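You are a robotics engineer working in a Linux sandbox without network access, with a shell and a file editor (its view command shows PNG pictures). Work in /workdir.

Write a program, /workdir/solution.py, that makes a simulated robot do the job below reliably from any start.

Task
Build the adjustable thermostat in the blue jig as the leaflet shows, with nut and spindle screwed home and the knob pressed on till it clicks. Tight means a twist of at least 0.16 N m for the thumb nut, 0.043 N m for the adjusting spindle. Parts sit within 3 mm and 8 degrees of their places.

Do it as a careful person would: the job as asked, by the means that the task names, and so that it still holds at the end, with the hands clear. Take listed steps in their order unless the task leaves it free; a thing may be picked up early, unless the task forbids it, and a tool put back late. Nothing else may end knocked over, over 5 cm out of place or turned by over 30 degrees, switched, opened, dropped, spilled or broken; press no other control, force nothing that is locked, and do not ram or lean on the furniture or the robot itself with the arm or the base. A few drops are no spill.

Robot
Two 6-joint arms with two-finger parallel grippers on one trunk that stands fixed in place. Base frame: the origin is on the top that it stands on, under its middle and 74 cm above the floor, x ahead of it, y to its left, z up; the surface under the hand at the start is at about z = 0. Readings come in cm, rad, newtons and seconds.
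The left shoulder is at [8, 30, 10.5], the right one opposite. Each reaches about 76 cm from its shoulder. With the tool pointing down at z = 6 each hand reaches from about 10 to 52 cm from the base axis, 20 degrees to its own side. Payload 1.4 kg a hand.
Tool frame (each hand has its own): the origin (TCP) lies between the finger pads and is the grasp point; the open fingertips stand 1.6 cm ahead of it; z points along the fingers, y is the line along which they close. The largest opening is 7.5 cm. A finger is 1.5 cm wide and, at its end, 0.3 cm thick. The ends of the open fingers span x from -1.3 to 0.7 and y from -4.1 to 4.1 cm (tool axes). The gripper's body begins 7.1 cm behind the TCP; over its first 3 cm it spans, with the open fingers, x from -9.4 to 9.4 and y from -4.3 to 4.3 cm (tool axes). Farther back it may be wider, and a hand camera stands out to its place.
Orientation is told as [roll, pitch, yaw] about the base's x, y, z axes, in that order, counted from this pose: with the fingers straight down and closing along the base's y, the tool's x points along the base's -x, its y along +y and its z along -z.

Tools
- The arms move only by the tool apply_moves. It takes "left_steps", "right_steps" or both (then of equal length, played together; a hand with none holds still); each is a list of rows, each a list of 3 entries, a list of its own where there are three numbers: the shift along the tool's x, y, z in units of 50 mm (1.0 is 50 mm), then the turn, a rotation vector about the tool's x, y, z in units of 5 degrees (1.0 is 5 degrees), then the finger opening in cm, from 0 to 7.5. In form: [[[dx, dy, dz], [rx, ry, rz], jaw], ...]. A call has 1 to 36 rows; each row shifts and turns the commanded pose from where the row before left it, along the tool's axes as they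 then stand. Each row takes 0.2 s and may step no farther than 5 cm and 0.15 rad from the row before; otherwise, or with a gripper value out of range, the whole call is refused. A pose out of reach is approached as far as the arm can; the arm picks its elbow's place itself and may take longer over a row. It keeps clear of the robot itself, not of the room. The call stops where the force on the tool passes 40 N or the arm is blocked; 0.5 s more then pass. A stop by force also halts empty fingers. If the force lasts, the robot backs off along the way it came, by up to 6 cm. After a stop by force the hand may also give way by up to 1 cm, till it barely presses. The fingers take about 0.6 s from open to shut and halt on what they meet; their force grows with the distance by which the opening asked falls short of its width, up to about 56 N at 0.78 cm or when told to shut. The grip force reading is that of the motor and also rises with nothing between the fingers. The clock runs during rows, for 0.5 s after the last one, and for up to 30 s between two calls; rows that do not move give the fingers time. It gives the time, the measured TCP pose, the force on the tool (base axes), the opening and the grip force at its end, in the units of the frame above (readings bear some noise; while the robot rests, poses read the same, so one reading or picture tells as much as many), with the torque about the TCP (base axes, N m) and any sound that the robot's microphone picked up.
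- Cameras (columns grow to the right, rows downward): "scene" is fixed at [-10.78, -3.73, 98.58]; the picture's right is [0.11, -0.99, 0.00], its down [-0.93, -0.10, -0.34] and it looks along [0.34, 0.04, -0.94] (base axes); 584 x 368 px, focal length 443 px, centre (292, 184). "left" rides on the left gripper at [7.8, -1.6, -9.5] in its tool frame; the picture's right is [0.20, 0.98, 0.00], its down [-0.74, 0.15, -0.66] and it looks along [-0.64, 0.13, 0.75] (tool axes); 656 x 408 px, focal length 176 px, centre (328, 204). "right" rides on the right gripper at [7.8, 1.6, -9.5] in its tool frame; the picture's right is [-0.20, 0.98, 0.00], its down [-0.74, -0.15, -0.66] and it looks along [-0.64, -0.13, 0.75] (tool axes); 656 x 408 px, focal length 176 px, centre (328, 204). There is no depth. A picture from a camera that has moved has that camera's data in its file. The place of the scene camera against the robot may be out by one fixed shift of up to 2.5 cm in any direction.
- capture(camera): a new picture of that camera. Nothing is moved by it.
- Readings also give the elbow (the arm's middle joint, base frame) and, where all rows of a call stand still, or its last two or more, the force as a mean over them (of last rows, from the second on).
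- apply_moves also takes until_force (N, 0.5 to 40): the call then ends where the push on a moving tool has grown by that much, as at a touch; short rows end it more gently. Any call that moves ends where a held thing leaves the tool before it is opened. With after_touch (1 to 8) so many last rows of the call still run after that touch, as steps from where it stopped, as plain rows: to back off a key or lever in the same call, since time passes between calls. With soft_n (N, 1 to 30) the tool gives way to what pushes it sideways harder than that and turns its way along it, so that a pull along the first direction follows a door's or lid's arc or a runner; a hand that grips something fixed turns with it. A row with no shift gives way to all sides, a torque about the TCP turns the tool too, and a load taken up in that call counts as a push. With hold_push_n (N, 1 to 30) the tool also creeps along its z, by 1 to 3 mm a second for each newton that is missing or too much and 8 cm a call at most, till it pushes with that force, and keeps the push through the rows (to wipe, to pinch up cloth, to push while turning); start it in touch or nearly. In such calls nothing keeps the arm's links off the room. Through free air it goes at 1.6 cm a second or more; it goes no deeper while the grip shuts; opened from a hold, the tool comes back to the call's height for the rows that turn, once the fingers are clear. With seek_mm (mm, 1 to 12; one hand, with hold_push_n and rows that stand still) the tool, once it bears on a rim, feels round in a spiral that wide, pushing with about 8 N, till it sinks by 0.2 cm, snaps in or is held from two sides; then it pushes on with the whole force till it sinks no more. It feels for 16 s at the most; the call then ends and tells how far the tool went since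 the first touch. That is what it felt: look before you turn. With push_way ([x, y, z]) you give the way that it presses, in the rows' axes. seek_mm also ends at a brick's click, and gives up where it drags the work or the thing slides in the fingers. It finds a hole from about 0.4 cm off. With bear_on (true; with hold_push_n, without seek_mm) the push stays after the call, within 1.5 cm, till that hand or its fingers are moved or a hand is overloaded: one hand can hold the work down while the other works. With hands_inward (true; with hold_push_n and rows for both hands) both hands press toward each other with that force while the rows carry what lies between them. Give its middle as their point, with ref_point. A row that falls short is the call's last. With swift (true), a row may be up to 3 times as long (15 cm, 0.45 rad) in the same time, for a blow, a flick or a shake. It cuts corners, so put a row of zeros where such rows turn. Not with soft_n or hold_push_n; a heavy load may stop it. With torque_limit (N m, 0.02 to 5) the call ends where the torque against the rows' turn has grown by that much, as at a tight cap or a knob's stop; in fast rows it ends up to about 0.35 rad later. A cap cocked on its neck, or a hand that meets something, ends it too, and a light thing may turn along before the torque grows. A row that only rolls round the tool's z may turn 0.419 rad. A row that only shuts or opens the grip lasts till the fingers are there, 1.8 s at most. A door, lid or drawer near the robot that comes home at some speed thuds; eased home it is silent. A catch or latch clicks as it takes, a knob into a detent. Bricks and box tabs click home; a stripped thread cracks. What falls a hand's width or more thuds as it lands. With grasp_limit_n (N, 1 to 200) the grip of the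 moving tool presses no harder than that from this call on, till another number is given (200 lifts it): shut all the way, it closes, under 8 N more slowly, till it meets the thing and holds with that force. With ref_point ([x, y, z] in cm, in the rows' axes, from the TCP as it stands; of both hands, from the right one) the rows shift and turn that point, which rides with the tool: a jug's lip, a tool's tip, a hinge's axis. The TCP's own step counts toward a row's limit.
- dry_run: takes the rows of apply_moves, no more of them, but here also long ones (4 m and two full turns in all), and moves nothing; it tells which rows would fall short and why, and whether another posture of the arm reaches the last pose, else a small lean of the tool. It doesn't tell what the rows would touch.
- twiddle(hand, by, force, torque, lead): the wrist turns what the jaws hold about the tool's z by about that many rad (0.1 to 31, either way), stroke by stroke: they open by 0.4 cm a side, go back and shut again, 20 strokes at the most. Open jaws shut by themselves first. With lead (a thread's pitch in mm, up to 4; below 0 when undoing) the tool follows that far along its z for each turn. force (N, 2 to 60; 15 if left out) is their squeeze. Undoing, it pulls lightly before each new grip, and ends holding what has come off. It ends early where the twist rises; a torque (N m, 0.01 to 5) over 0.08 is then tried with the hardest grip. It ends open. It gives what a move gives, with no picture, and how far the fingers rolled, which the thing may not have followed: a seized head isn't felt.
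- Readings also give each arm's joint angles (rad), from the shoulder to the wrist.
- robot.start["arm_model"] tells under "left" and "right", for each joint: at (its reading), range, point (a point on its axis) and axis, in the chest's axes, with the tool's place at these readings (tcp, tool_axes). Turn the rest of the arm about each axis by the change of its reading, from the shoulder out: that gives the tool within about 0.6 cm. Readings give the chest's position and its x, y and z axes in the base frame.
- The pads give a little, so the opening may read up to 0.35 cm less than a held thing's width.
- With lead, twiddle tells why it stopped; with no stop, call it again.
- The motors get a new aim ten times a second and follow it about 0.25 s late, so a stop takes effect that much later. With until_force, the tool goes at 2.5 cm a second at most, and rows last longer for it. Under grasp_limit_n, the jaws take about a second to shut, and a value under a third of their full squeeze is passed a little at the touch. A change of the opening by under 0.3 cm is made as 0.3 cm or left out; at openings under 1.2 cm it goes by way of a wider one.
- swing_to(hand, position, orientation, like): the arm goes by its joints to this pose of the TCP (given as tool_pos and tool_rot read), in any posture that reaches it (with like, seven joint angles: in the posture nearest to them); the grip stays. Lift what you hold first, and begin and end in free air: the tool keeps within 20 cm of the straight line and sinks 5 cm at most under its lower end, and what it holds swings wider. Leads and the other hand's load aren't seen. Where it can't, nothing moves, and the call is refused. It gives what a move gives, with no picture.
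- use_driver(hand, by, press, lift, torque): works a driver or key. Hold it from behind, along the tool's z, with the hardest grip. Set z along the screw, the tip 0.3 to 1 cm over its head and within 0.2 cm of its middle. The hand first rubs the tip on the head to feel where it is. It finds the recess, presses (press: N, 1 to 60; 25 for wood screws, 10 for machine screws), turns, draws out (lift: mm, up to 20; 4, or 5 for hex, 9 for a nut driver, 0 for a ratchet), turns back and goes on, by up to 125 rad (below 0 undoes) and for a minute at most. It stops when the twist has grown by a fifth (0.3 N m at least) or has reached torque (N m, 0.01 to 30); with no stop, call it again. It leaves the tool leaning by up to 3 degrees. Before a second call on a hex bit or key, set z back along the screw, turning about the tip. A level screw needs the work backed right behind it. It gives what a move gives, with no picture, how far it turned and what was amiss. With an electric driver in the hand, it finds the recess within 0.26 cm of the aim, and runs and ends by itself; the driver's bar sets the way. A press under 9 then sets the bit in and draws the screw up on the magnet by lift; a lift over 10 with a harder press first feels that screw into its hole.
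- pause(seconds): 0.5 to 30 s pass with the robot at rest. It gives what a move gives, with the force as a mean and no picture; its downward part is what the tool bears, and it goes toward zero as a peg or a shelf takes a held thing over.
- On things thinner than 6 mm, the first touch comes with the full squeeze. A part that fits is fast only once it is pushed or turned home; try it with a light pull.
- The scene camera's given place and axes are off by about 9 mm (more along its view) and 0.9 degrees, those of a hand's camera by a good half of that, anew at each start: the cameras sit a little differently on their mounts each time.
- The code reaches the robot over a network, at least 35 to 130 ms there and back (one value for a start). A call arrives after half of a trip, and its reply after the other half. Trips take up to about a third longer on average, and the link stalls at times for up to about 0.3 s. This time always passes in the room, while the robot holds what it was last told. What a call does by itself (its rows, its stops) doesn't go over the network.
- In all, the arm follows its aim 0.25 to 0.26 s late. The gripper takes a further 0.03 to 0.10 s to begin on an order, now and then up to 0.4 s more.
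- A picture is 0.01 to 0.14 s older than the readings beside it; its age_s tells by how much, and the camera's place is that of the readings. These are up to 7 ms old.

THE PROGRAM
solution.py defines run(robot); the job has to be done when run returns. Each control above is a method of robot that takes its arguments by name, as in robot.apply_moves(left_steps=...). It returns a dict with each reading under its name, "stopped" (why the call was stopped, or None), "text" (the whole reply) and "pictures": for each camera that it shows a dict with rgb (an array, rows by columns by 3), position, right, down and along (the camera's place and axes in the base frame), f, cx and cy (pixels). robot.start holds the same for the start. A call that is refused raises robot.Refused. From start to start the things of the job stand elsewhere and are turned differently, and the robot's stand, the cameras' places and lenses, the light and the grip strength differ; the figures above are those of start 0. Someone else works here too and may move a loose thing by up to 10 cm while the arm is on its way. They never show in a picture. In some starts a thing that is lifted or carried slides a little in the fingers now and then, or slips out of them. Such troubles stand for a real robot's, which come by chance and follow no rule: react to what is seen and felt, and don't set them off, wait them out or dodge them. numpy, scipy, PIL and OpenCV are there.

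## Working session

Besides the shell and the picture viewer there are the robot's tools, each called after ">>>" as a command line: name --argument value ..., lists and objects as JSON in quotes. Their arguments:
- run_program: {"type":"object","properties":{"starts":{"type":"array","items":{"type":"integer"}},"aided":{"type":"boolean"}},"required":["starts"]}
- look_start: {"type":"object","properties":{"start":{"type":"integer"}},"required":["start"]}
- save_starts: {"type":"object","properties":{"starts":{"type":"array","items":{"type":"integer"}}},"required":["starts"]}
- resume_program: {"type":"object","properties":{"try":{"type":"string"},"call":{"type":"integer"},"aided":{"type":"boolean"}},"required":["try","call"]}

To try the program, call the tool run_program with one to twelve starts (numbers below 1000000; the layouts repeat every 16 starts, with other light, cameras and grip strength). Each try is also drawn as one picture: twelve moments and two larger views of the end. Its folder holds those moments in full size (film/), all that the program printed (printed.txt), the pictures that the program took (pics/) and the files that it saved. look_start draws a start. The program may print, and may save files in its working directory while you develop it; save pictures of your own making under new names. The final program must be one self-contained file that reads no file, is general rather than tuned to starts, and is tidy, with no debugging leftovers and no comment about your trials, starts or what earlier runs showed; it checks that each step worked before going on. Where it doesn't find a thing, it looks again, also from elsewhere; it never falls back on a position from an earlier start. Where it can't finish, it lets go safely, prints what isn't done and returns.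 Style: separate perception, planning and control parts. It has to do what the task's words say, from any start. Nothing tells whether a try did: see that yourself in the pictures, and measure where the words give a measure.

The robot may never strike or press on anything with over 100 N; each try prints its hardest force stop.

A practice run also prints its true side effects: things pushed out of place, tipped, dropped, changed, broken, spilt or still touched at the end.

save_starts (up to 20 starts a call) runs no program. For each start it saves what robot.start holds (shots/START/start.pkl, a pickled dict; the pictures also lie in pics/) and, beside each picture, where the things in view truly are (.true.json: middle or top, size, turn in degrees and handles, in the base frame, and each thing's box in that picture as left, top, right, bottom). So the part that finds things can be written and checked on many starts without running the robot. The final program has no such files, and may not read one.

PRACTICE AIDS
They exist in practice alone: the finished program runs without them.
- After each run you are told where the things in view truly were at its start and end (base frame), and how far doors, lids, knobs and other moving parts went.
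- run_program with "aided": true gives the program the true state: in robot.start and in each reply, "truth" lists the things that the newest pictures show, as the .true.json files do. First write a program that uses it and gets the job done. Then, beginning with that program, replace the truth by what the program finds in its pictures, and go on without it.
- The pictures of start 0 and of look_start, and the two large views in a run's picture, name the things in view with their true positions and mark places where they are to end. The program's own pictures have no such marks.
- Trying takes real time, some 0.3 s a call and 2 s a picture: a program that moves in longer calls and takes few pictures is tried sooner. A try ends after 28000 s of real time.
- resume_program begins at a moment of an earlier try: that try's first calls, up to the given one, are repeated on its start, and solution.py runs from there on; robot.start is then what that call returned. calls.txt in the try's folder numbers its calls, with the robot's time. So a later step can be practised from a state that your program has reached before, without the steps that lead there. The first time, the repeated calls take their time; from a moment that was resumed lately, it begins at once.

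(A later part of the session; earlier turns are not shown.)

```bash
cd /workdir; cat src/a_geometry.py src/b_models.py
```

```text
"""Builds the adjustable thermostat in the blue jig.

Lengths are in cm, angles in rad, forces in N.  The file has four parts:
geometry (poses and solid models), perception (finding and measuring things in
pictures), control (moving the soft arms exactly) and planning (what to do).
"""
import collections
import functools
import itertools

import cv2
import numpy as np
from scipy.spatial import cKDTree
from scipy.spatial.transform import Rotation
from scipy.special import ndtr

# =============================================================================
# Geometry: poses
# =============================================================================

UP = np.array([0.0, 0.0, 1.0])
TOOL_DOWN = np.diag([-1.0, 1.0, -1.0])


def unit(v):
    v = np.asarray(v, float)
    return v / np.maximum(np.linalg.norm(v, axis=-1, keepdims=True), 1e-12)


def turn(vector):
    """Rotation matrix of a rotation vector."""
    return cv2.Rodrigues(np.asarray(vector, float))[0]


def turn_of(matrix):
    """Rotation vector of a rotation matrix."""
    return Rotation.from_matrix(matrix).as_rotvec()


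def pose(place=(0, 0, 0), rotation=None):
    """4x4 pose from a place and a rotation matrix, rotation vector or yaw."""
    result = np.eye(4)
    result[:3, 3] = place
    if rotation is not None:
        rotation = np.asarray(rotation, float)
        if rotation.ndim == 0:
            rotation = rotation * UP
        result[:3, :3] = rotation if rotation.ndim == 2 else turn(rotation)
    return result


def inverse(t):
    return pose(-t[:3, :3].T @ t[:3, 3], t[:3, :3].T)


def carry(t, points):
    return np.asarray(points, float) @ t[:3, :3].T + t[:3, 3]


def twist_between(a, b):
    """Shift and turn, in the axes of a, that lead from pose a to pose b."""
    step = inverse(a) @ b
    return np.r_[step[:3, 3], turn_of(step[:3, :3])]


def yaw_of(t):
    return np.arctan2(t[1, 0], t[0, 0])


def tilt_of(t):
    return np.arccos(np.clip(t[2, 2], -1, 1))


def wrap(angle, period=2 * np.pi):
    return (angle + period / 2) % period - period / 2


# =============================================================================
# Geometry: solid models
# =============================================================================

class Prism:
    """A convex piece along z, with holes that reach down from its top."""
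    SIDES = 16

    def __init__(self, low, high, paint=None, holes=(), corners=None, centre=None, radii=None):
        self.low, self.high, self.paint, self.holes = low, high, paint, holes
        self.corners = None if corners is None else np.array(corners, float)
        self.centre = None if centre is None else np.array(centre, float)
        self.radii = radii

    def slope(self):
        return (self.radii[0] - self.radii[1]) / (self.high - self.low)

    def planes(self, as_hole=False):
        """Rows (normal, offset) with normal . p <= offset inside."""
        rows = [[0, 0, 1, self.high], [0, 0, -1, -self.low]]
        if self.corners is not None:
            for a, b in zip(self.corners, np.roll(self.corners, -1, 0)):
                normal = unit([b[1] - a[1], a[0] - b[0]])
                rows.append([*normal, 0, normal @ a])
            return np.array(rows)
        shrink = 1.0 if as_hole else np.cos(np.pi / self.SIDES)
        for angle in np.arange(self.SIDES) * 2 * np.pi / self.SIDES:
            normal = np.array([np.cos(angle), np.sin(angle)])
            slope = self.slope() * shrink
            rows.append([*normal, slope, normal @ self.centre + self.radii[0] * shrink + slope * self.low])
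        return np.array(rows)

    def edges(self, step, as_hole=False):
        """Rows (point, tangent, normal of one face, normal of the other)."""
        rows = []
        side = -1.0 if as_hole else 1.0

        def shares(length):
            count = max(2, int(length / step + 0.637))
            return (np.arange(count) + 0.5) / count

        def add(points, tangent, first, second):
            rows.append(np.hstack(np.broadcast_arrays(points, tangent, first, second)))

        for level, (z, cap) in enumerate(((self.low, -UP), (self.high, UP))):
            if self.corners is None:
                angle = 2 * np.pi * shares(2 * np.pi * self.radii[level])
                out = np.c_[np.cos(angle), np.sin(angle), 0 * angle]
                add(np.r_[self.centre, z] + self.radii[level] * out, np.cross(UP, out), cap,
                    side * unit(out + self.slope() * UP))
                continue
            for a, b in zip(self.corners, np.roll(self.corners, -1, 0)):
                along = np.r_[b - a, 0]
                add(np.r_[a, z] + shares(np.linalg.norm(along))[:, None] * along, unit(along), cap,
                    side * np.cross(unit(along), UP))
        if self.corners is not None:
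            normals = side * self.planes()[2:, :3]
            height = self.high - self.low
            for i, corner in enumerate(self.corners):
                add(np.r_[corner, self.low] + shares(height)[:, None] * height * UP, UP, normals[i], normals[i - 1])
        return np.vstack(rows)

    def outline(self, eye, step):
        """Points, tangents and normals on the two lines where a round side turns away from the eye."""
        count = max(1, int((self.high - self.low) / step + 0.637))
        share = (np.arange(count) + 0.5) / count
        z = self.low + share * (self.high - self.low)
        radius = self.radii[0] + share * (self.radii[1] - self.radii[0])
        towards = eye[:2] - self.centre
        cosine = (radius[0] - self.slope() * (eye[2] - z[0])) / max(np.linalg.norm(towards), 1e-6)
        if abs(cosine) >= 1:
            return np.zeros((0, 9))
        rows = []
        for angle in np.arctan2(towards[1], towards[0]) + np.array([1, -1]) * np.arccos(cosine):
            out = np.array([np.cos(angle), np.sin(angle), 0])
            points = np.r_[self.centre, 0] + radius[:, None] * out + z[:, None] * UP
            rows.append(np.hstack(np.broadcast_arrays(points, unit(UP - self.slope() * out),
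                                                      unit(out + self.slope() * UP))))
        return np.vstack(rows)


class Hull:
    """A convex piece given by its corners and its faces (lists of corner numbers)."""
    holes, radii = (), None

    def __init__(self, corners, faces, paint=None):
        self.corners, self.faces, self.paint = np.array(corners, float), faces, paint

    def planes(self):
        rows = []
        for face in self.faces:
            points = self.corners[list(face)]
            normal = np.linalg.svd(points - points.mean(0))[2][2]
            normal *= np.sign(normal @ (points.mean(0) - self.corners.mean(0)))
            rows.append([*normal, (points @ normal).min()])
        return np.array(rows)

    def edges(self, step):
        rows, normals = [], self.planes()[:, :3]
        for i, j in itertools.combinations(range(len(self.faces)), 2):
            shared = sorted(set(self.faces[i]) & set(self.faces[j]))
            if len(shared) == 2:
                a, b = self.corners[shared]
                count = max(2, int(np.linalg.norm(b - a) / step + 0.637))
                points = a + ((np.arange(count) + 0.5) / count)[:, None] * (b - a)
                rows.append(np.hstack(np.broadcast_arrays(points, unit(b - a), normals[i], normals[j])))
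        return np.vstack(rows)


def block(x0, x1, y0, y1, low, high, paint=None, holes=()):
    return Prism(low, high, paint, holes, corners=[(x0, y0), (x1, y0), (x1, y1), (x0, y1)])


def square(x, y, half, low, high, paint=None, holes=()):
    return block(x - half, x + half, y - half, y + half, low, high, paint, holes)


def disc(x, y, radius, low, high, paint=None, holes=(), top=None):
    return Prism(low, high, paint, holes, centre=(x, y), radii=(radius, radius if top is None else top))


def taper(x0, x1, half0, half1, low, high, paint=None):
    return Prism(low, high, paint, corners=[(x0, -half0), (x1, -half1), (x1, half1), (x0, half0)])


def ray_span(planes, eye, rays):
    """Where rays from the eye enter and leave a convex piece, in ray lengths."""
    speed = rays @ planes[:, :3].T
    speed[np.abs(speed) < 1e-9] = 1e-9
    at = (planes[:, 3] - planes[:, :3] @ eye) / speed
    return np.where(speed < 0, at, -np.inf).max(1), np.where(speed > 0, at, np.inf).min(1)


class Shape:
    """A rigid thing made of convex pieces: gives its edges and what rays hit."""

    def __init__(self, pieces, step=0.08):
        self.pieces, self.step = pieces, step
        self.planes = [piece.planes() for piece in pieces]
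        self.hole_planes = [[hole.planes(True) for hole in piece.holes] for piece in pieces]
        for holes in itertools.chain(*self.hole_planes):
            holes[:2, 3] += 1e-3
        rows, self.balls = [], []
        for piece in pieces:
            own = piece.edges(step)
            middle = (own[:, :3].min(0) + own[:, :3].max(0)) / 2
            self.balls.append((middle, np.linalg.norm(own[:, :3] - middle, axis=1).max() + step))
            rows.append(np.vstack([own] + [hole.edges(step, True) for hole in piece.holes]))
        self.edges = np.vstack(rows)
        self.edges = self.edges[self._real_edges(self.edges)]
        self.box = np.array([self.edges[:, :3].min(0), self.edges[:, :3].max(0)])
        self.middle = self.box.mean(0)
        self.radius = np.linalg.norm(self.edges[:, :3] - self.middle, axis=1).max()

    def contains(self, points, margin=0.0):
        def within(planes, slack):
            return (points @ planes[:, :3].T <= planes[:, 3] + slack).all(1)
        result = np.zeros(len(points), bool)
        for planes, holes in zip(self.planes, self.hole_planes):
            inside = within(planes, margin)
            for hole in holes:
                inside &= ~within(hole, -margin)
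            result |= inside
        return result

    def _real_edges(self, rows):
        """Drops the edges along which two pieces join flush."""
        point, first, second = rows[:, :3], rows[:, 6:9], rows[:, 9:12]
        beside_first = self.contains(point + 0.04 * first - 0.04 * second)
        beside_second = self.contains(point - 0.04 * first + 0.04 * second)
        beyond = self.contains(point + 0.04 * first + 0.04 * second)
        return ~(beside_first ^ beside_second) | (beyond & ~(beside_first & beside_second))

    def cast(self, eye, rays):
        """Distance along each unit ray to the first hit (inf: none), and the piece hit."""
        nearest, which = np.full(len(rays), np.inf), np.full(len(rays), -1)
        for number, (middle, radius) in enumerate(self.balls):
            towards = middle - eye
            near = np.flatnonzero((rays @ towards) ** 2 > towards @ towards - radius ** 2)
            if not len(near):
                continue
            enter, leave = ray_span(self.planes[number], eye, rays[near])
            for hole in self.hole_planes[number]:
                hole_in, hole_out = ray_span(hole, eye, rays[near])
                enter = np.where((hole_in <= enter) & (enter < hole_out), hole_out, enter)
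            hit = (enter < leave) & (enter > 0) & (enter < nearest[near])
            nearest[near[hit]], which[near[hit]] = enter[hit], number
        return nearest, which

    def contour(self, eye):
        """Edge samples that face the eye: rows (point, tangent, outward normal), and whether
        each lies on the outline (True) or on a crease between two visible faces."""
        towards = eye - self.edges[:, :3]
        first = (towards * self.edges[:, 6:9]).sum(1) > 0
        second = (towards * self.edges[:, 9:12]).sum(1) > 0
        shown = first | second
        hidden_face = np.where(first[:, None], self.edges[:, 9:12], self.edges[:, 6:9])
        sides = [piece.outline(eye, self.step) for piece in self.pieces if piece.radii is not None]
        rows = np.vstack([np.c_[self.edges[:, :6], hidden_face][shown]] + sides)
        return rows, np.r_[(first ^ second)[shown], np.ones(len(rows) - shown.sum(), bool)]

    def distance(self, points, within):
        """A lower bound of each point's distance from the solid; holes count as filled."""
        result = np.full(len(points), float(within))
        for planes, (middle, radius) in zip(self.planes, self.balls):
            near = np.flatnonzero(((points - middle) ** 2).sum(1) < (radius + within) ** 2)
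            if len(near):
                lengths = np.linalg.norm(planes[:, :3], axis=1)
                result[near] = np.minimum(result[near], ((points[near] @ planes[:, :3].T - planes[:, 3]) / lengths).max(1))
        return result
from a_geometry import *
# =============================================================================
# Geometry: the kit and the hand
# =============================================================================
# The fixtures' x runs to the robot's right, their y away from it.  A part's z
# is its axis in the finished thermostat, and its x points from stud to post.

PLATE = 0.12          # thickness of the three blades
SPACER = 0.62         # height of a ceramic spacer
JIG_FLOOR = 1.9       # height of the pocket's floor
STUD_X, STUD_TOP, PAD_TOP, POST_TOP = -2.1, 4.2, 0.5, 2.76
CUP_X, CUP_TOP, BUSH_X, BUSH_TOP = 4.1, 0.7, 2.8, 0.7
BOARD_TOP, PEG_SEAT, RAIL_TOP, RACK_FLOOR = 1.6, 2.4, 1.4, 0.48
BOARD_PEGS = ((-4.4, -6.0), (0.0, -6.0), (4.4, -6.0), (-4.4, -1.2), (4.4, -1.2))
SPINDLE_HOLE = (4.4, 3.6)
TIP, TIP_NEAR, TIP_FAR = 1.6, 0.74, -0.5      # the finger's end, in the tool frame


def screws(x, y, z):
    return [disc(side * x, y, 0.345, z, z + 0.04, "screw") for side in (1, -1)]


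def peg(x, y, seat, spigot):
    return [disc(x, y, seat, BOARD_TOP, PEG_SEAT, "green"), disc(x, y, spigot, PEG_SEAT, 2.66, "green")]


def blade(paint, hole, arm, tail=None):
    """Only the top face of a blade shows clearly in pictures, so the model is thinner than the blade."""
    low = PLATE - 0.03
    pieces = [square(0, 0, 0.9, low, PLATE, paint, [square(0, 0, hole, low, PLATE)]), taper(0.9, *arm, low, PLATE, paint)]
    return pieces + ([taper(-3.0, -0.9, tail, tail, low, PLATE, paint)] if tail else [])


def annulus(paint, radius, bore, height):
    return [disc(0, 0, radius, 0, height, paint, [disc(0, 0, bore, 0, height)])]


def finger(side):
    """One finger; y counts from its pad.  Sections are (z, near x, far x, inner y, outer y)."""
    sections = ((TIP, TIP_NEAR, TIP_FAR, 0.0, 0.217), (-1.3, 0.905, -2.83, 0.04, 0.63),
                (-5.47, 0.955, -6.47, 0.29, 2.32), (-6.1, 0.95, -8.0, 0.36, 2.38))
    rings = [[(near, side * inner, z), (far, side * inner, z), (far, side * outer, z), (near, side * outer, z)]
             for z, near, far, inner, outer in sections]
    faces = [(0, 1, 2, 3), (4, 5, 6, 7), (0, 1, 5, 4), (1, 2, 6, 5), (2, 3, 7, 6), (3, 0, 4, 7)]
    return Shape([Hull(a + b, faces, "hand") for a, b in zip(rings, rings[1:])], 0.15)


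SHAPES = {name: Shape(pieces, step) for name, step, pieces in (
    ("jig", 0.12, [block(-6.3, 6.3, -2.6, 2.6, 0, 2.19, "blue", [block(-3.765, 3.765, -1.16, 1.16, JIG_FLOOR, 2.19)]),
                   disc(-4.3, -1.9, 0.49, 2.19, 2.21, "white"), *screws(5.41, 0, 2.19)]),
    ("board", 0.15, [block(-6.6, 6.6, -8.2, 8.2, 0, BOARD_TOP, "green",
                           [square(-4.4, 3.6, 0.475, 0.6, BOARD_TOP), disc(*SPINDLE_HOLE, 0.345, 0.6, BOARD_TOP),
                            disc(0, -1.1, 0.26, 0.9, BOARD_TOP)]),
                     *(piece for place in BOARD_PEGS[:3] for piece in peg(*place, 0.845, 0.565)),
                     *peg(*BOARD_PEGS[3], 0.5, 0.23), *peg(*BOARD_PEGS[4], 0.7, 0.25), *screws(5.6, 7.22, BOARD_TOP)]),
    ("rack", 0.15, [block(-4.4, 4.4, -8.8, 8.8, 0, RACK_FLOOR, "green"), *screws(3.6, 0, RACK_FLOOR),
                    *(block(x - 0.2, x + 0.2, -8.6, 8.6, RACK_FLOOR, RAIL_TOP - 0.02, "green") for x in (-1.5, 1.5))]),
    ("bracket", 0.08, [block(-3.7, 3.7, -1.1, 1.1, 0, 0.29, "steel"), block(-3.2, 0.58, -1.0, 1.0, 0.29, PAD_TOP, "steel"),
                       square(STUD_X, 0, 0.245, PAD_TOP, 2.9, "steel"), disc(STUD_X, 0, 0.25, 2.9, 4.02, "steel"),
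                       disc(STUD_X, 0, 0.25, 4.02, STUD_TOP - 0.03, "steel", top=0.15),
                       block(2.96, 3.65, -0.6, 0.6, 0.29, POST_TOP, "steel"), disc(3.3, 0, 0.2, POST_TOP, 3.29, "steel"),
                       disc(3.3, 0, 0.2, 3.29, 3.44, "steel", top=0.11)]),
    ("bimetal", 0.08, blade("zinc", 0.3, (4.6, 0.65, 0.55))
     + [disc(CUP_X, 0, 0.4, PLATE, CUP_TOP, "zinc", [disc(CUP_X, 0, 0.28, 0.2, CUP_TOP)])]),
    ("copper", 0.08, blade("copper", 0.473, (3.5, 0.455, 0.352), 0.325) + [disc(3.1, 0, 0.2, PLATE, 0.39, "steel")]),
    ("brass", 0.08, blade("brass", 0.473, (4.4, 0.455, 0.26), 0.405)),
    ("bridge", 0.08, [block(-1.0, 6.0, -0.9, 0.9, 0, 0.19, "steel",
                            [square(0, 0, 0.3, 0, 0.19), disc(5.4, 0, 0.25, 0, 0.19), disc(BUSH_X, 0, 0.33, 0, 0.19)]),
                      disc(BUSH_X, 0, 0.65, 0.19, BUSH_TOP, "brass", [disc(BUSH_X, 0, 0.41, 0.19, BUSH_TOP)])]),
    ("spacer", 0.08, annulus("white", 1.105, 0.665, SPACER)),
    ("washer", 0.06, annulus("steel", 0.705, 0.32, 0.17)),
    ("ring", 0.08, annulus("red", 1.21, 0.39, 0.42)),
    ("nut", 0.08, annulus("brass", 1.2, 0.33, 1.2)),
    ("pin", 0.05, [disc(0, 0, 0.198, 0, 1.27, "white")]),
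    ("tube", 0.06, [square(0, 0, 0.425, 0, 2.08, "white", [square(0, 0, 0.286, 0, 2.08)])]),
    ("knob", 0.08, [disc(0, 0, 1.28, 0, 1.4, "black"), disc(0, 0, 1.28, 1.4, 1.7, "black", top=1.06)]),
    ("spindle", 0.08, [disc(0, 0, 0.28, 0, 1.0, "steel"), disc(0, 0, 0.5, 1.0, 2.0, "steel"),
                       disc(0, 0, 0.9, 2.0, 3.0, "steel"), disc(0, 0, 0.3, 3.0, 4.5, "steel"),
                       disc(0, 0, 0.3, 4.5, 4.68, "steel", top=0.15)]),
    ("palm", 2.0, [block(-9.6, 1.0, -6.3, 6.3, -7.6, -6.1, "hand"), block(-9.4, 0.4, -4.7, 4.7, -10.2, -7.6, "hand"),
                   disc(-4.5, 0, 3.3, -20.0, -10.2, "hand")]),
    ("stalk", 1.5, [block(6.9, 9.9, -3.0, 3.0, -12.0, -8.8, "hand"), block(-1.0, 6.9, -2.0, 2.0, -16.0, -10.5, "hand")]),
    ("leaflet", 3.0, [Hull([(x, y, z) for x in (-21.5, 21.5) for y, z in ((0, 0), (13.0, 27.0), (27.0, 0))],
                           [(0, 1, 2), (3, 4, 5), (0, 1, 4, 3), (1, 2, 5, 4), (2, 0, 3, 5)], "white")]),
    ("link", 3.0, [disc(0, 0, 4.2, -3.0, 30.0, "hand")]),
    ("foot", 3.0, [block(-5.0, 6.0, -5.5, 5.5, 0, 14.0, "hand")]),
    ("trunk", 3.0, [disc(0, 0, 5.0, 0, 4.5, "hand"), disc(0, 0, 4.0, 4.5, 60.0, "hand")]),
)}
FINGERS = (finger(1), finger(-1))
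ROUND = ("spacer", "washer", "ring", "nut", "pin", "knob", "spindle")
```

```bash
cd /workdir && cat src/e_kinematics.py src/f_arm.py src/g_scene.py
```

```text
from c_fit import *
# =============================================================================
# Control: an arm's kinematics
# =============================================================================

def turns_about(axis, angles):
    """Rotation matrices about one axis, for an array of angles."""
    cross = np.cross(np.eye(3), axis)
    angles = np.asarray(angles)[..., None, None]
    return np.eye(3) + np.sin(angles) * cross + (1 - np.cos(angles)) * (cross @ cross)


class Kinematics:
    """Base yaw, three parallel pitch joints, wrist bend and wrist roll; all methods take arrays."""
    JOINTS = [0, 1, 3, 4, 5, 6]

    def __init__(self, model, chest):
        self.at, self.range, points, axes = (np.array(model[key], float)[self.JOINTS]
                                             for key in ("at", "range", "point", "axis"))
        self.points, self.axes = points + chest, unit(axes)
        self.tool = pose(np.add(model["tcp"], chest), Rotation.from_matrix(np.transpose(model["tool_axes"])).as_matrix())
        straight = self.at + np.arcsin(self.axes[5] @ self.axes[1]) * np.eye(6)[4]
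        self.points, self.axes = self.joints(straight)
        self.tool, self.at = self.tool_pose(straight), straight
        self.wrist = self.points[5] + self.axes[5] * ((self.points[4] - self.points[5]) @ self.axes[5])

    def links(self, q):
        """How each link is displaced from the reference posture."""
        q = np.asarray(q, float)
        result, total = [], np.eye(4)
        for j in range(6):
            step = np.zeros(q.shape[:-1] + (4, 4))
            step[..., :3, :3] = turns_about(self.axes[j], q[..., j] - self.at[j])
            step[..., :3, 3], step[..., 3, 3] = self.points[j] - step[..., :3, :3] @ self.points[j], 1
            total = total @ step
            result.append(total)
        return np.stack(result, -3)

    def tool_pose(self, q):
        return self.links(q)[..., 5, :, :] @ self.tool

    def joints(self, q):
        """A point on each joint's axis, and the axes."""
        links = self.links(q)
        turned = [np.einsum("...jab,jb->...ja", links[..., :3, :3], v) for v in (self.points, self.axes)]
        return turned[0] + links[..., :3, 3], turned[1]

    def jacobian(self, q, point):
        """Shift of a point on the tool, and its turn, for each joint's turn (base axes)."""
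        points, axes = self.joints(q)
        return np.c_[np.cross(axes, point - points), axes].T

    def solve(self, poses):
        """Joint angles for tool poses, and how far they stay from their limits (negative: beyond)."""
        displaced = poses @ inverse(self.tool)
        wrist = displaced[..., :3, :3] @ self.wrist + displaced[..., :3, 3] - self.points[0]
        outward = np.cross(self.axes[1], UP)
        yaw = np.arctan2(wrist @ np.cross(self.axes[0], outward), wrist @ outward)
        back = turns_about(self.axes[0], -yaw)
        basis = self.axes[[4, 1, 5]]
        m = basis @ back @ displaced[..., :3, :3] @ basis.T
        pitch = np.arctan2(m[..., 0, 2], m[..., 2, 2])
        bend, roll = np.arcsin(np.clip(-m[..., 1, 2], -1, 1)), np.arctan2(m[..., 1, 0], m[..., 1, 1])
        flat = UP + 1j * outward
        shoulder, elbow, knuckle = self.points[1:4] @ flat
        aim = ((back @ wrist[..., None])[..., 0] + self.points[0]) @ flat - shoulder
        aim = aim + np.exp(1j * pitch) * (knuckle - self.wrist @ flat)
        upper, lower = elbow - shoulder, knuckle - elbow
        cosine = (np.abs(aim) ** 2 - abs(upper) ** 2 - abs(lower) ** 2) / (2 * abs(upper * lower))
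        fold = np.arccos(np.clip(cosine, -1, 1)) - np.angle(lower / upper)
        lift = np.angle(aim / (upper + np.exp(1j * fold) * lower))
        q = self.at + np.stack([yaw, lift, fold, pitch - lift - fold, bend, roll], -1)
        margin = np.minimum(q - self.range[:, 0], self.range[:, 1] - q).min(-1)
        return q, np.minimum(margin, 0.93 - np.abs(cosine))
from e_kinematics import *
# =============================================================================
# Control: moving the soft arms
# =============================================================================

# Friction holds each joint till its command lies some way off.  A command that goes past that
# dead zone for one row and comes back makes a fine step; a longer move is led by the drag.
DEAD_ZONE = np.array([11.0, 29.5, 21.4, 15.2, 18.0, 17.7]) * 1e-3
PULSE_GAIN = np.array([0.76, 0.89, 0.79, 0.59, 0.61, 0.6])
DRAG = np.array([8.5, 19.0, 13.0, 11.5, 13.0, 12.5]) * 1e-3
SAG = np.array([0.0, 2.5, 2.3, 0.0, 0.0, 0.0]) * 1e-3
SCATTER = np.array([2.5, 3.2, 2.8, 1.8, 1.8, 1.5]) * 1e-3
PLAY = np.array([3.3, 0.5, 0.5, 1.5, 2.4, 0.5]) * 1e-3
JOINT_SETS = np.array(list(itertools.product((0, 1), repeat=6)))[1:]

# What parts the true arm from the readings: joint offsets, flex per N m, the base's shift and tilt.
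USUAL_FAULTS = np.r_[np.zeros(9), 0.01, 0.01, 0.01, np.zeros(6)]
FAULT_SPREAD = np.r_[np.full(6, 0.028), 0, 0.002, 0.003, 0.006, 0.006, 0.006, np.full(3, 0.3), 0.018, 0.018, 0.005]
HAND_BALLS = np.array([(0, 0, 0, 2.6), (-1.2, 0, -2.5, 2.7), (-3, 0, -5, 3.4), (-4.4, 2, -8, 4.0), (-4.4, -2, -8, 4.0),
                       (-4.4, 0, -12.5, 4.3), (-4.4, 0, -16.6, 4.3), (8.4, 0, -10.4, 2.8), (3, 0, -13, 1.8)])
BALL_RADII = np.r_[HAND_BALLS[:, 3], 5.2, np.full(6, 4.0), np.full(5, 4.8), 7.0, 7.0]
OWN_BASE = slice(-7, None)
MAX_GAP = 7.5


class Setback(Exception):
    """A step did not work as planned."""


@functools.cache
def hand_points(gap):
    """Points on the edges of a hand with its fingers so far apart (tool frame)."""
    fingers = [np.vstack([shape.edges[::4, :3], shape.pieces[0].corners]) + [0, side * gap / 2, 0]
               for shape, side in zip(FINGERS, (1, -1))]
    return np.vstack(fingers + [SHAPES[name].edges[:, :3] for name in ("palm", "stalk")])


def carry_all(poses, points):
    return points @ np.swapaxes(poses[..., :3, :3], -1, -2) + poses[..., None, :3, 3]


class Arm:
    """One arm: where its hand truly is, and how to bring it elsewhere."""

    def __init__(self, rig, side):
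        start, self.belief = rig.robot.start, rig.belief
        self.rig, self.side = rig, side
        self.kinematics = Kinematics(start["arm_model"][side], start["chest position"])
        self.command = self._reading(start)
        self.q, self.jaw, self.load = self.kinematics.solve(self.command)[0], MAX_GAP, None
        self.dead_zone = np.array([DEAD_ZONE, DEAD_ZONE])
        self.faults = self.belief.reset(Numbers(USUAL_FAULTS), np.diag(FAULT_SPREAD ** 2))
        self.hand = self.belief.reset(Frame(self.hand_pose(self.q)), spread(0.1, 0.005))
        self.belief.mix(self.hand, 1.0, self.faults, self._fault_rates(self.q))
        mount = inverse(self.command) @ camera_pose(start["pictures"][side])
        self.camera = self.belief.reset(Frame(mount, self.hand), spread(0.4, 0.007))
        self.fingers = [Frame(np.eye(4), self.hand, shape, "finger") for shape in FINGERS]
        self.body = [Frame(np.eye(4), self.hand, SHAPES[name]) for name in ("palm", "stalk")]
        self.links = [Frame(np.eye(4), None, SHAPES["link"]) for _ in range(2)]
        self.foot = Frame(pose(self.kinematics.points[0] * [1, 1, 0]), None, SHAPES["foot"])
        self.absorb(start)

    # ---- the true arm ----

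    def _reading(self, reply):
        turned = Rotation.from_euler("xyz", reply[self.side + "_tool_rot"]).as_matrix()
        return pose(reply[self.side + "_tool_pos"], turned @ TOOL_DOWN)

    def _weight_torques(self, q):
        """What the weight of the links beyond each joint puts on it, in N m."""
        points, axes = self.kinematics.joints(q)
        hand = carry_all(self.kinematics.tool_pose(q), np.array([[-3.5, 0, -10.0]]))
        centres = np.concatenate([(points[..., 1:3, :] + points[..., 2:4, :]) / 2, points[..., 4:5, :], hand], -2)
        weights = np.array([0.12, 0.1, 0.05, 0.09]) * (np.arange(6)[:, None] < [2, 3, 4, 6])
        levers = weights @ centres - weights.sum(1)[:, None] * points
        return (np.cross(UP, levers) * axes).sum(-1)

    def _bend(self, q):
        return self.faults.local[:6] + self.faults.local[6:12] * self._weight_torques(q)

    def _base(self):
        foot = self.kinematics.points[0]
        return pose(foot + self.faults.local[12:15], self.faults.local[15:]) @ pose(-foot)

    def _fault_rates(self, q):
        """The hand's twist for each unit of each fault."""
        tool = self.kinematics.tool_pose(q + self._bend(q))
        joints = self.kinematics.jacobian(q + self._bend(q), tool[:3, 3])
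        base = np.eye(6)
        base[:3, 3:] = np.cross(np.eye(3), tool[:3, 3] - self.kinematics.points[0]).T
        return np.kron(np.eye(2), tool[:3, :3].T) @ np.c_[joints, joints * self._weight_torques(q), base]

    def hand_pose(self, q):
        """Where the hand truly is at these joint readings."""
        return self._base() @ self.kinematics.tool_pose(q + self._bend(q))

    def posture(self, hand_poses):
        """Joint readings that put the hand there, and their margin to the joints' limits."""
        true, margin = self.kinematics.solve(inverse(self._base()) @ hand_poses)
        q, limits = true - self._bend(true), self.kinematics.range
        return q, np.minimum(margin, np.minimum(q - limits[:, 0], limits[:, 1] - q).min(-1))

    def balls(self, q):
        """Centres of balls of BALL_RADII that cover the whole arm."""
        points = self.kinematics.joints(q)[0]
        shares = np.linspace(0, 1, 6)[:, None]
        links = [points[..., j:j + 1, :] * (1 - shares) + points[..., j - 1:j, :] * shares for j in (3, 2)]
        return np.concatenate([carry_all(self.hand_pose(q), HAND_BALLS[:, :3]), points[..., 4:5, :], links[0],
                               links[1][..., 1:, :], points[..., :1, :] - np.outer([0, 4], UP)], -2)

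    @property
    def solids(self):
        return [*self.fingers, *self.body, *self.links, self.foot]

    def solids_at(self, hand):
        """The hand's solids and its load, were the hand at this pose."""
        riders = [*self.fingers, *self.body] + [self.load] * bool(self.load)
        return [Frame(hand @ rider.local, None, rider.shape) for rider in riders]

    def absorb(self, reply):
        """Follows a reading; the hand's own error fades as the posture changes."""
        q = self.kinematics.solve(self._reading(reply))[0]
        step = np.abs(q - self.q)
        keep = np.exp(-np.linalg.norm(step) / 0.25)
        residue, before = twist_between(self.hand_pose(self.q), self.hand.local), self._fault_rates(self.q)
        self.q, self.hand.local, rates = q, self.hand_pose(q), self._fault_rates(q)
        self.hand.nudge(keep * residue)
        self.belief.mix(self.hand, keep, self.faults, rates - keep * before)
        play = rates[:, :6] * np.minimum(0.7 * step, 1.3 * PLAY)
        self.belief.widen(self.hand, (1 - keep ** 2) * spread(0.1, 0.005) + play @ play.T + spread(0.004, 0.0004))
        self.gap = max(reply[self.side + "_finger_gap"], 0.0)
        for finger, side in zip(self.fingers, (1, -1)):
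            finger.local = pose((0, side * self.gap / 2, 0))
        points = self.kinematics.joints(q)[0]
        for link, start, end in zip(self.links, points[1:3], points[2:4]):
            link.local = pose(start, unit(np.cross(UP, end - start)) * np.arccos(unit(end - start)[2]))

    def view(self):
        return View(self.rig.robot.capture(camera=self.side)["pictures"][self.side], self.camera)

    # ---- moves ----

    def _rows(self, postures):
        poses = [self.command, *self.kinematics.tool_pose(np.array(postures))]
        twists = [twist_between(a, b) for a, b in zip(poses, poses[1:])]
        return [[(t[:3] / 5).tolist(), (np.degrees(t[3:]) / 5).tolist(), float(self.jaw)] for t in twists]

    def _send(self, postures, **options):
        """Commands these joint angles, one row each."""
        for first in range(0, len(postures), 36):
            batch = postures[first:first + 36]
            reply = self.rig.ask("apply_moves", **{self.side + "_steps": self._rows(batch)}, **options)
            self.command = self.kinematics.tool_pose(batch[-1])
            if reply["stopped"] or "short" in reply["text"]:
                self.relax()
                raise Setback(f"the {self.side} arm was stopped: {reply['stopped'] or 'out of reach'}")
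        return reply

    def relax(self):
        """Sets the command to where the arm is, so that it presses on nothing."""
        here = self.kinematics.tool_pose(self.q - SAG)
        self.rig.ask("swing_to", hand=self.side, position=here[:3, 3].tolist(),
                     orientation=Rotation.from_matrix(here[:3, :3] @ TOOL_DOWN).as_euler("xyz").tolist())
        self.command, self.dead_zone = here, np.array([DEAD_ZONE, DEAD_ZONE])

    def objection(self, postures):
        """What the robot itself has against going through these postures, if anything."""
        text = self.rig.robot.dry_run(**{self.side + "_steps": self._rows(postures)})["text"]
        return text if "short" in text else ""

    def glide(self, postures, pace=3.0):
        """Goes through the postures along straight lines in joint space, at most `pace` cm a row."""
        commands = []
        for start, end in zip([self.q, *postures], postures):
            line = self.kinematics.tool_pose(np.linspace(start, end, 9))
            length = np.linalg.norm(np.diff(line[:, :3, 3], axis=0), axis=1).max() * 8
            swing = np.linalg.norm(turn_of(np.swapaxes(line[:-1, :3, :3], 1, 2) @ line[1:, :3, :3]), axis=1).max() * 8
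            count = int(1.25 * max(length / pace, swing / 0.1)) + 1
            shares = np.arange(1, count + 1) / count
            shares = shares - np.sin(2 * np.pi * shares) / (8 * np.pi)
            lead = DRAG * np.clip((end - start) / 0.002, -1, 1) - SAG
            commands += [start + share * (end - start) + lead for share in (*shares, 1.0)]
        self._send([*commands, commands[-1], postures[-1] - SAG])
        if len(commands) > 12:
            self.relax()

    def roll_path(self, hand, centre, angle, sink):
        """Postures that take the hand from this pose round an upright axis, sinking so far on the way."""
        shares = np.linspace(0, 1, int(abs(angle) / 0.25) + 2)
        return self.posture(np.array([pose(centre - share * sink * UP, share * angle) @ pose(-centre) @ hand
                                      for share in shares]))

    def trace(self, postures, **options):
        """Goes through closely spaced postures, one row each, without a halt."""
        leads = DRAG * np.clip(np.gradient(postures, axis=0) / 0.002, -1, 1) - SAG
        commands = postures + leads
        return self._send(list(commands), swift=True, **options)

    def _pulse(self, step):
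        start, ways = self.q, ((step > 0).astype(int), np.arange(6))
        self._send([start + np.sign(step) * self.dead_zone[ways] + step / PULSE_GAIN - SAG, start + step - SAG])
        lacking = np.clip(np.sign(step) * (start + step - self.q), -0.004, 0.004) / PULSE_GAIN
        self.dead_zone[ways] = np.clip(self.dead_zone[ways] + 0.3 * lacking, 0.6 * DEAD_ZONE, 1.45 * DEAD_ZONE)

    def _best_step(self, frame, axes, miss, tolerance):
        """The joint step, by as few joints as will do, that is likeliest to end within the tolerance."""
        rates = np.kron(np.eye(2), axes.T) @ self.kinematics.jacobian(self.q, frame.place) / tolerance[:, None]
        used, lacking = rates * JOINT_SETS[:, None, :], miss / tolerance
        normal = np.swapaxes(used, 1, 2) @ used + np.diag(1e-4 * (rates ** 2).sum(0) + 1e-6)
        steps = np.linalg.solve(normal, (lacking @ used)[..., None])[..., 0]
        left = np.abs(steps @ rates.T - lacking)
        scatter = np.sqrt(JOINT_SETS * (SCATTER ** 2 + (0.08 * steps) ** 2) @ rates.T ** 2 + 0.02)
        chance = np.log(ndtr((1 - left) / scatter) - ndtr((-1 - left) / scatter) + 1e-30).sum(1)
        return steps[(chance - 0.25 * (left ** 2).sum(1)).argmax()]

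    def settle(self, frame, goal, tolerance, tries=8):
        """Brings a frame that rides on the hand to the goal, within a tolerance in the goal's axes."""
        for _ in range(tries):
            miss = miss_of(frame, goal)
            if (np.abs(miss) < tolerance).all():
                return True
            step = self._best_step(frame, goal[:3, :3], miss, tolerance)
            if np.abs(step).max() < 0.025:
                self._pulse(step)
            else:
                self.glide([self.q + step], pace=0.6)
        return bool((np.abs(miss_of(frame, goal)) < tolerance).all())

    def open(self, gap):
        self.jaw = min(gap, MAX_GAP)
        self._send([self.q - SAG])

    def shut(self, force):
        self.jaw = 0.0
        self._send([self.q - SAG] * 2, grasp_limit_n=force)


def miss_of(frame, goal):
    """The shift and turn, in the goal's axes, that the frame lacks."""
    return -twist_between(goal, frame.world)


class Rig:
    """The robot with both its arms, which follow every reading."""

    def __init__(self, robot, belief):
        self.robot, self.belief = robot, belief
        self.arms = [Arm(self, side) for side in ("left", "right")]

    def ask(self, control, **arguments):
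        reply = getattr(self.robot, control)(**arguments)
        for arm in self.arms:
            arm.absorb(reply)
        return reply

    def other(self, arm):
        return self.arms[1 - self.arms.index(arm)]
from f_arm import *
from d_find import *
# =============================================================================
# Perception: the scene
# =============================================================================

class Scene:
    """Everything that is known to be on the table, kept up to date from pictures."""

    def __init__(self, robot):
        self.belief = Belief()
        self.rig = Rig(robot, self.belief)
        self.fixtures, self.parts, self.obstacles = {}, [], []
        self.trunk = Frame(np.eye(4), None, SHAPES["trunk"])

    @property
    def things(self):
        return [*self.fixtures.values(), *self.parts]

    @property
    def robot_solids(self):
        return [self.trunk] + [solid for arm in self.rig.arms for solid in arm.solids]

    def add_fixture(self, name, where):
        self.fixtures[name] = self.belief.reset(Frame(where, None, SHAPES[name], name),
                                                spread((2, 2, 1e-3), (1e-4, 1e-4, 0.05)))

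    def add_part(self, name, where):
        part = Frame(where, None, SHAPES[name], name)
        self.parts.append(part)
        self.rest(part, where, 0.15, 0.06)
        return part

    def rest(self, part, where, shift, angle, parent=None):
        """Notes that the part lies level there, give or take so much sideways and about the vertical."""
        part.put(where, parent)
        spun = part.name in ROUND and tilt_of(where) < 0.5
        self.belief.reset(part, spread((shift, shift, 0.015), (0.004, 0.004, 1e-4 if spun else angle)), np.eye(3))

    def fit(self, views):
        """Brings the belief in line with these views of the present moment."""
        sightings = []
        for view in views:
            back = inverse(view.camera.world)
            near = [thing for thing in self.things for middle in [carry(back, thing.middle)]
                    if middle[2] > -thing.shape.radius and np.linalg.norm(middle) < 20 + 4 * thing.shape.radius]
            sightings.append((view, near or list(self.fixtures.values())))
        return Fit(self.belief, sightings, self.things + self.robot_solids)

    def look(self, *arms):
        return self.fit([arm.view() for arm in arms])

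    def fit_fingers(self, arm):
        """Finds how the camera sits on its hand from the fingers' outline."""
        return Fit(self.belief, [(arm.view(), arm.fingers)], arm.body).match(*arm.fingers)
```

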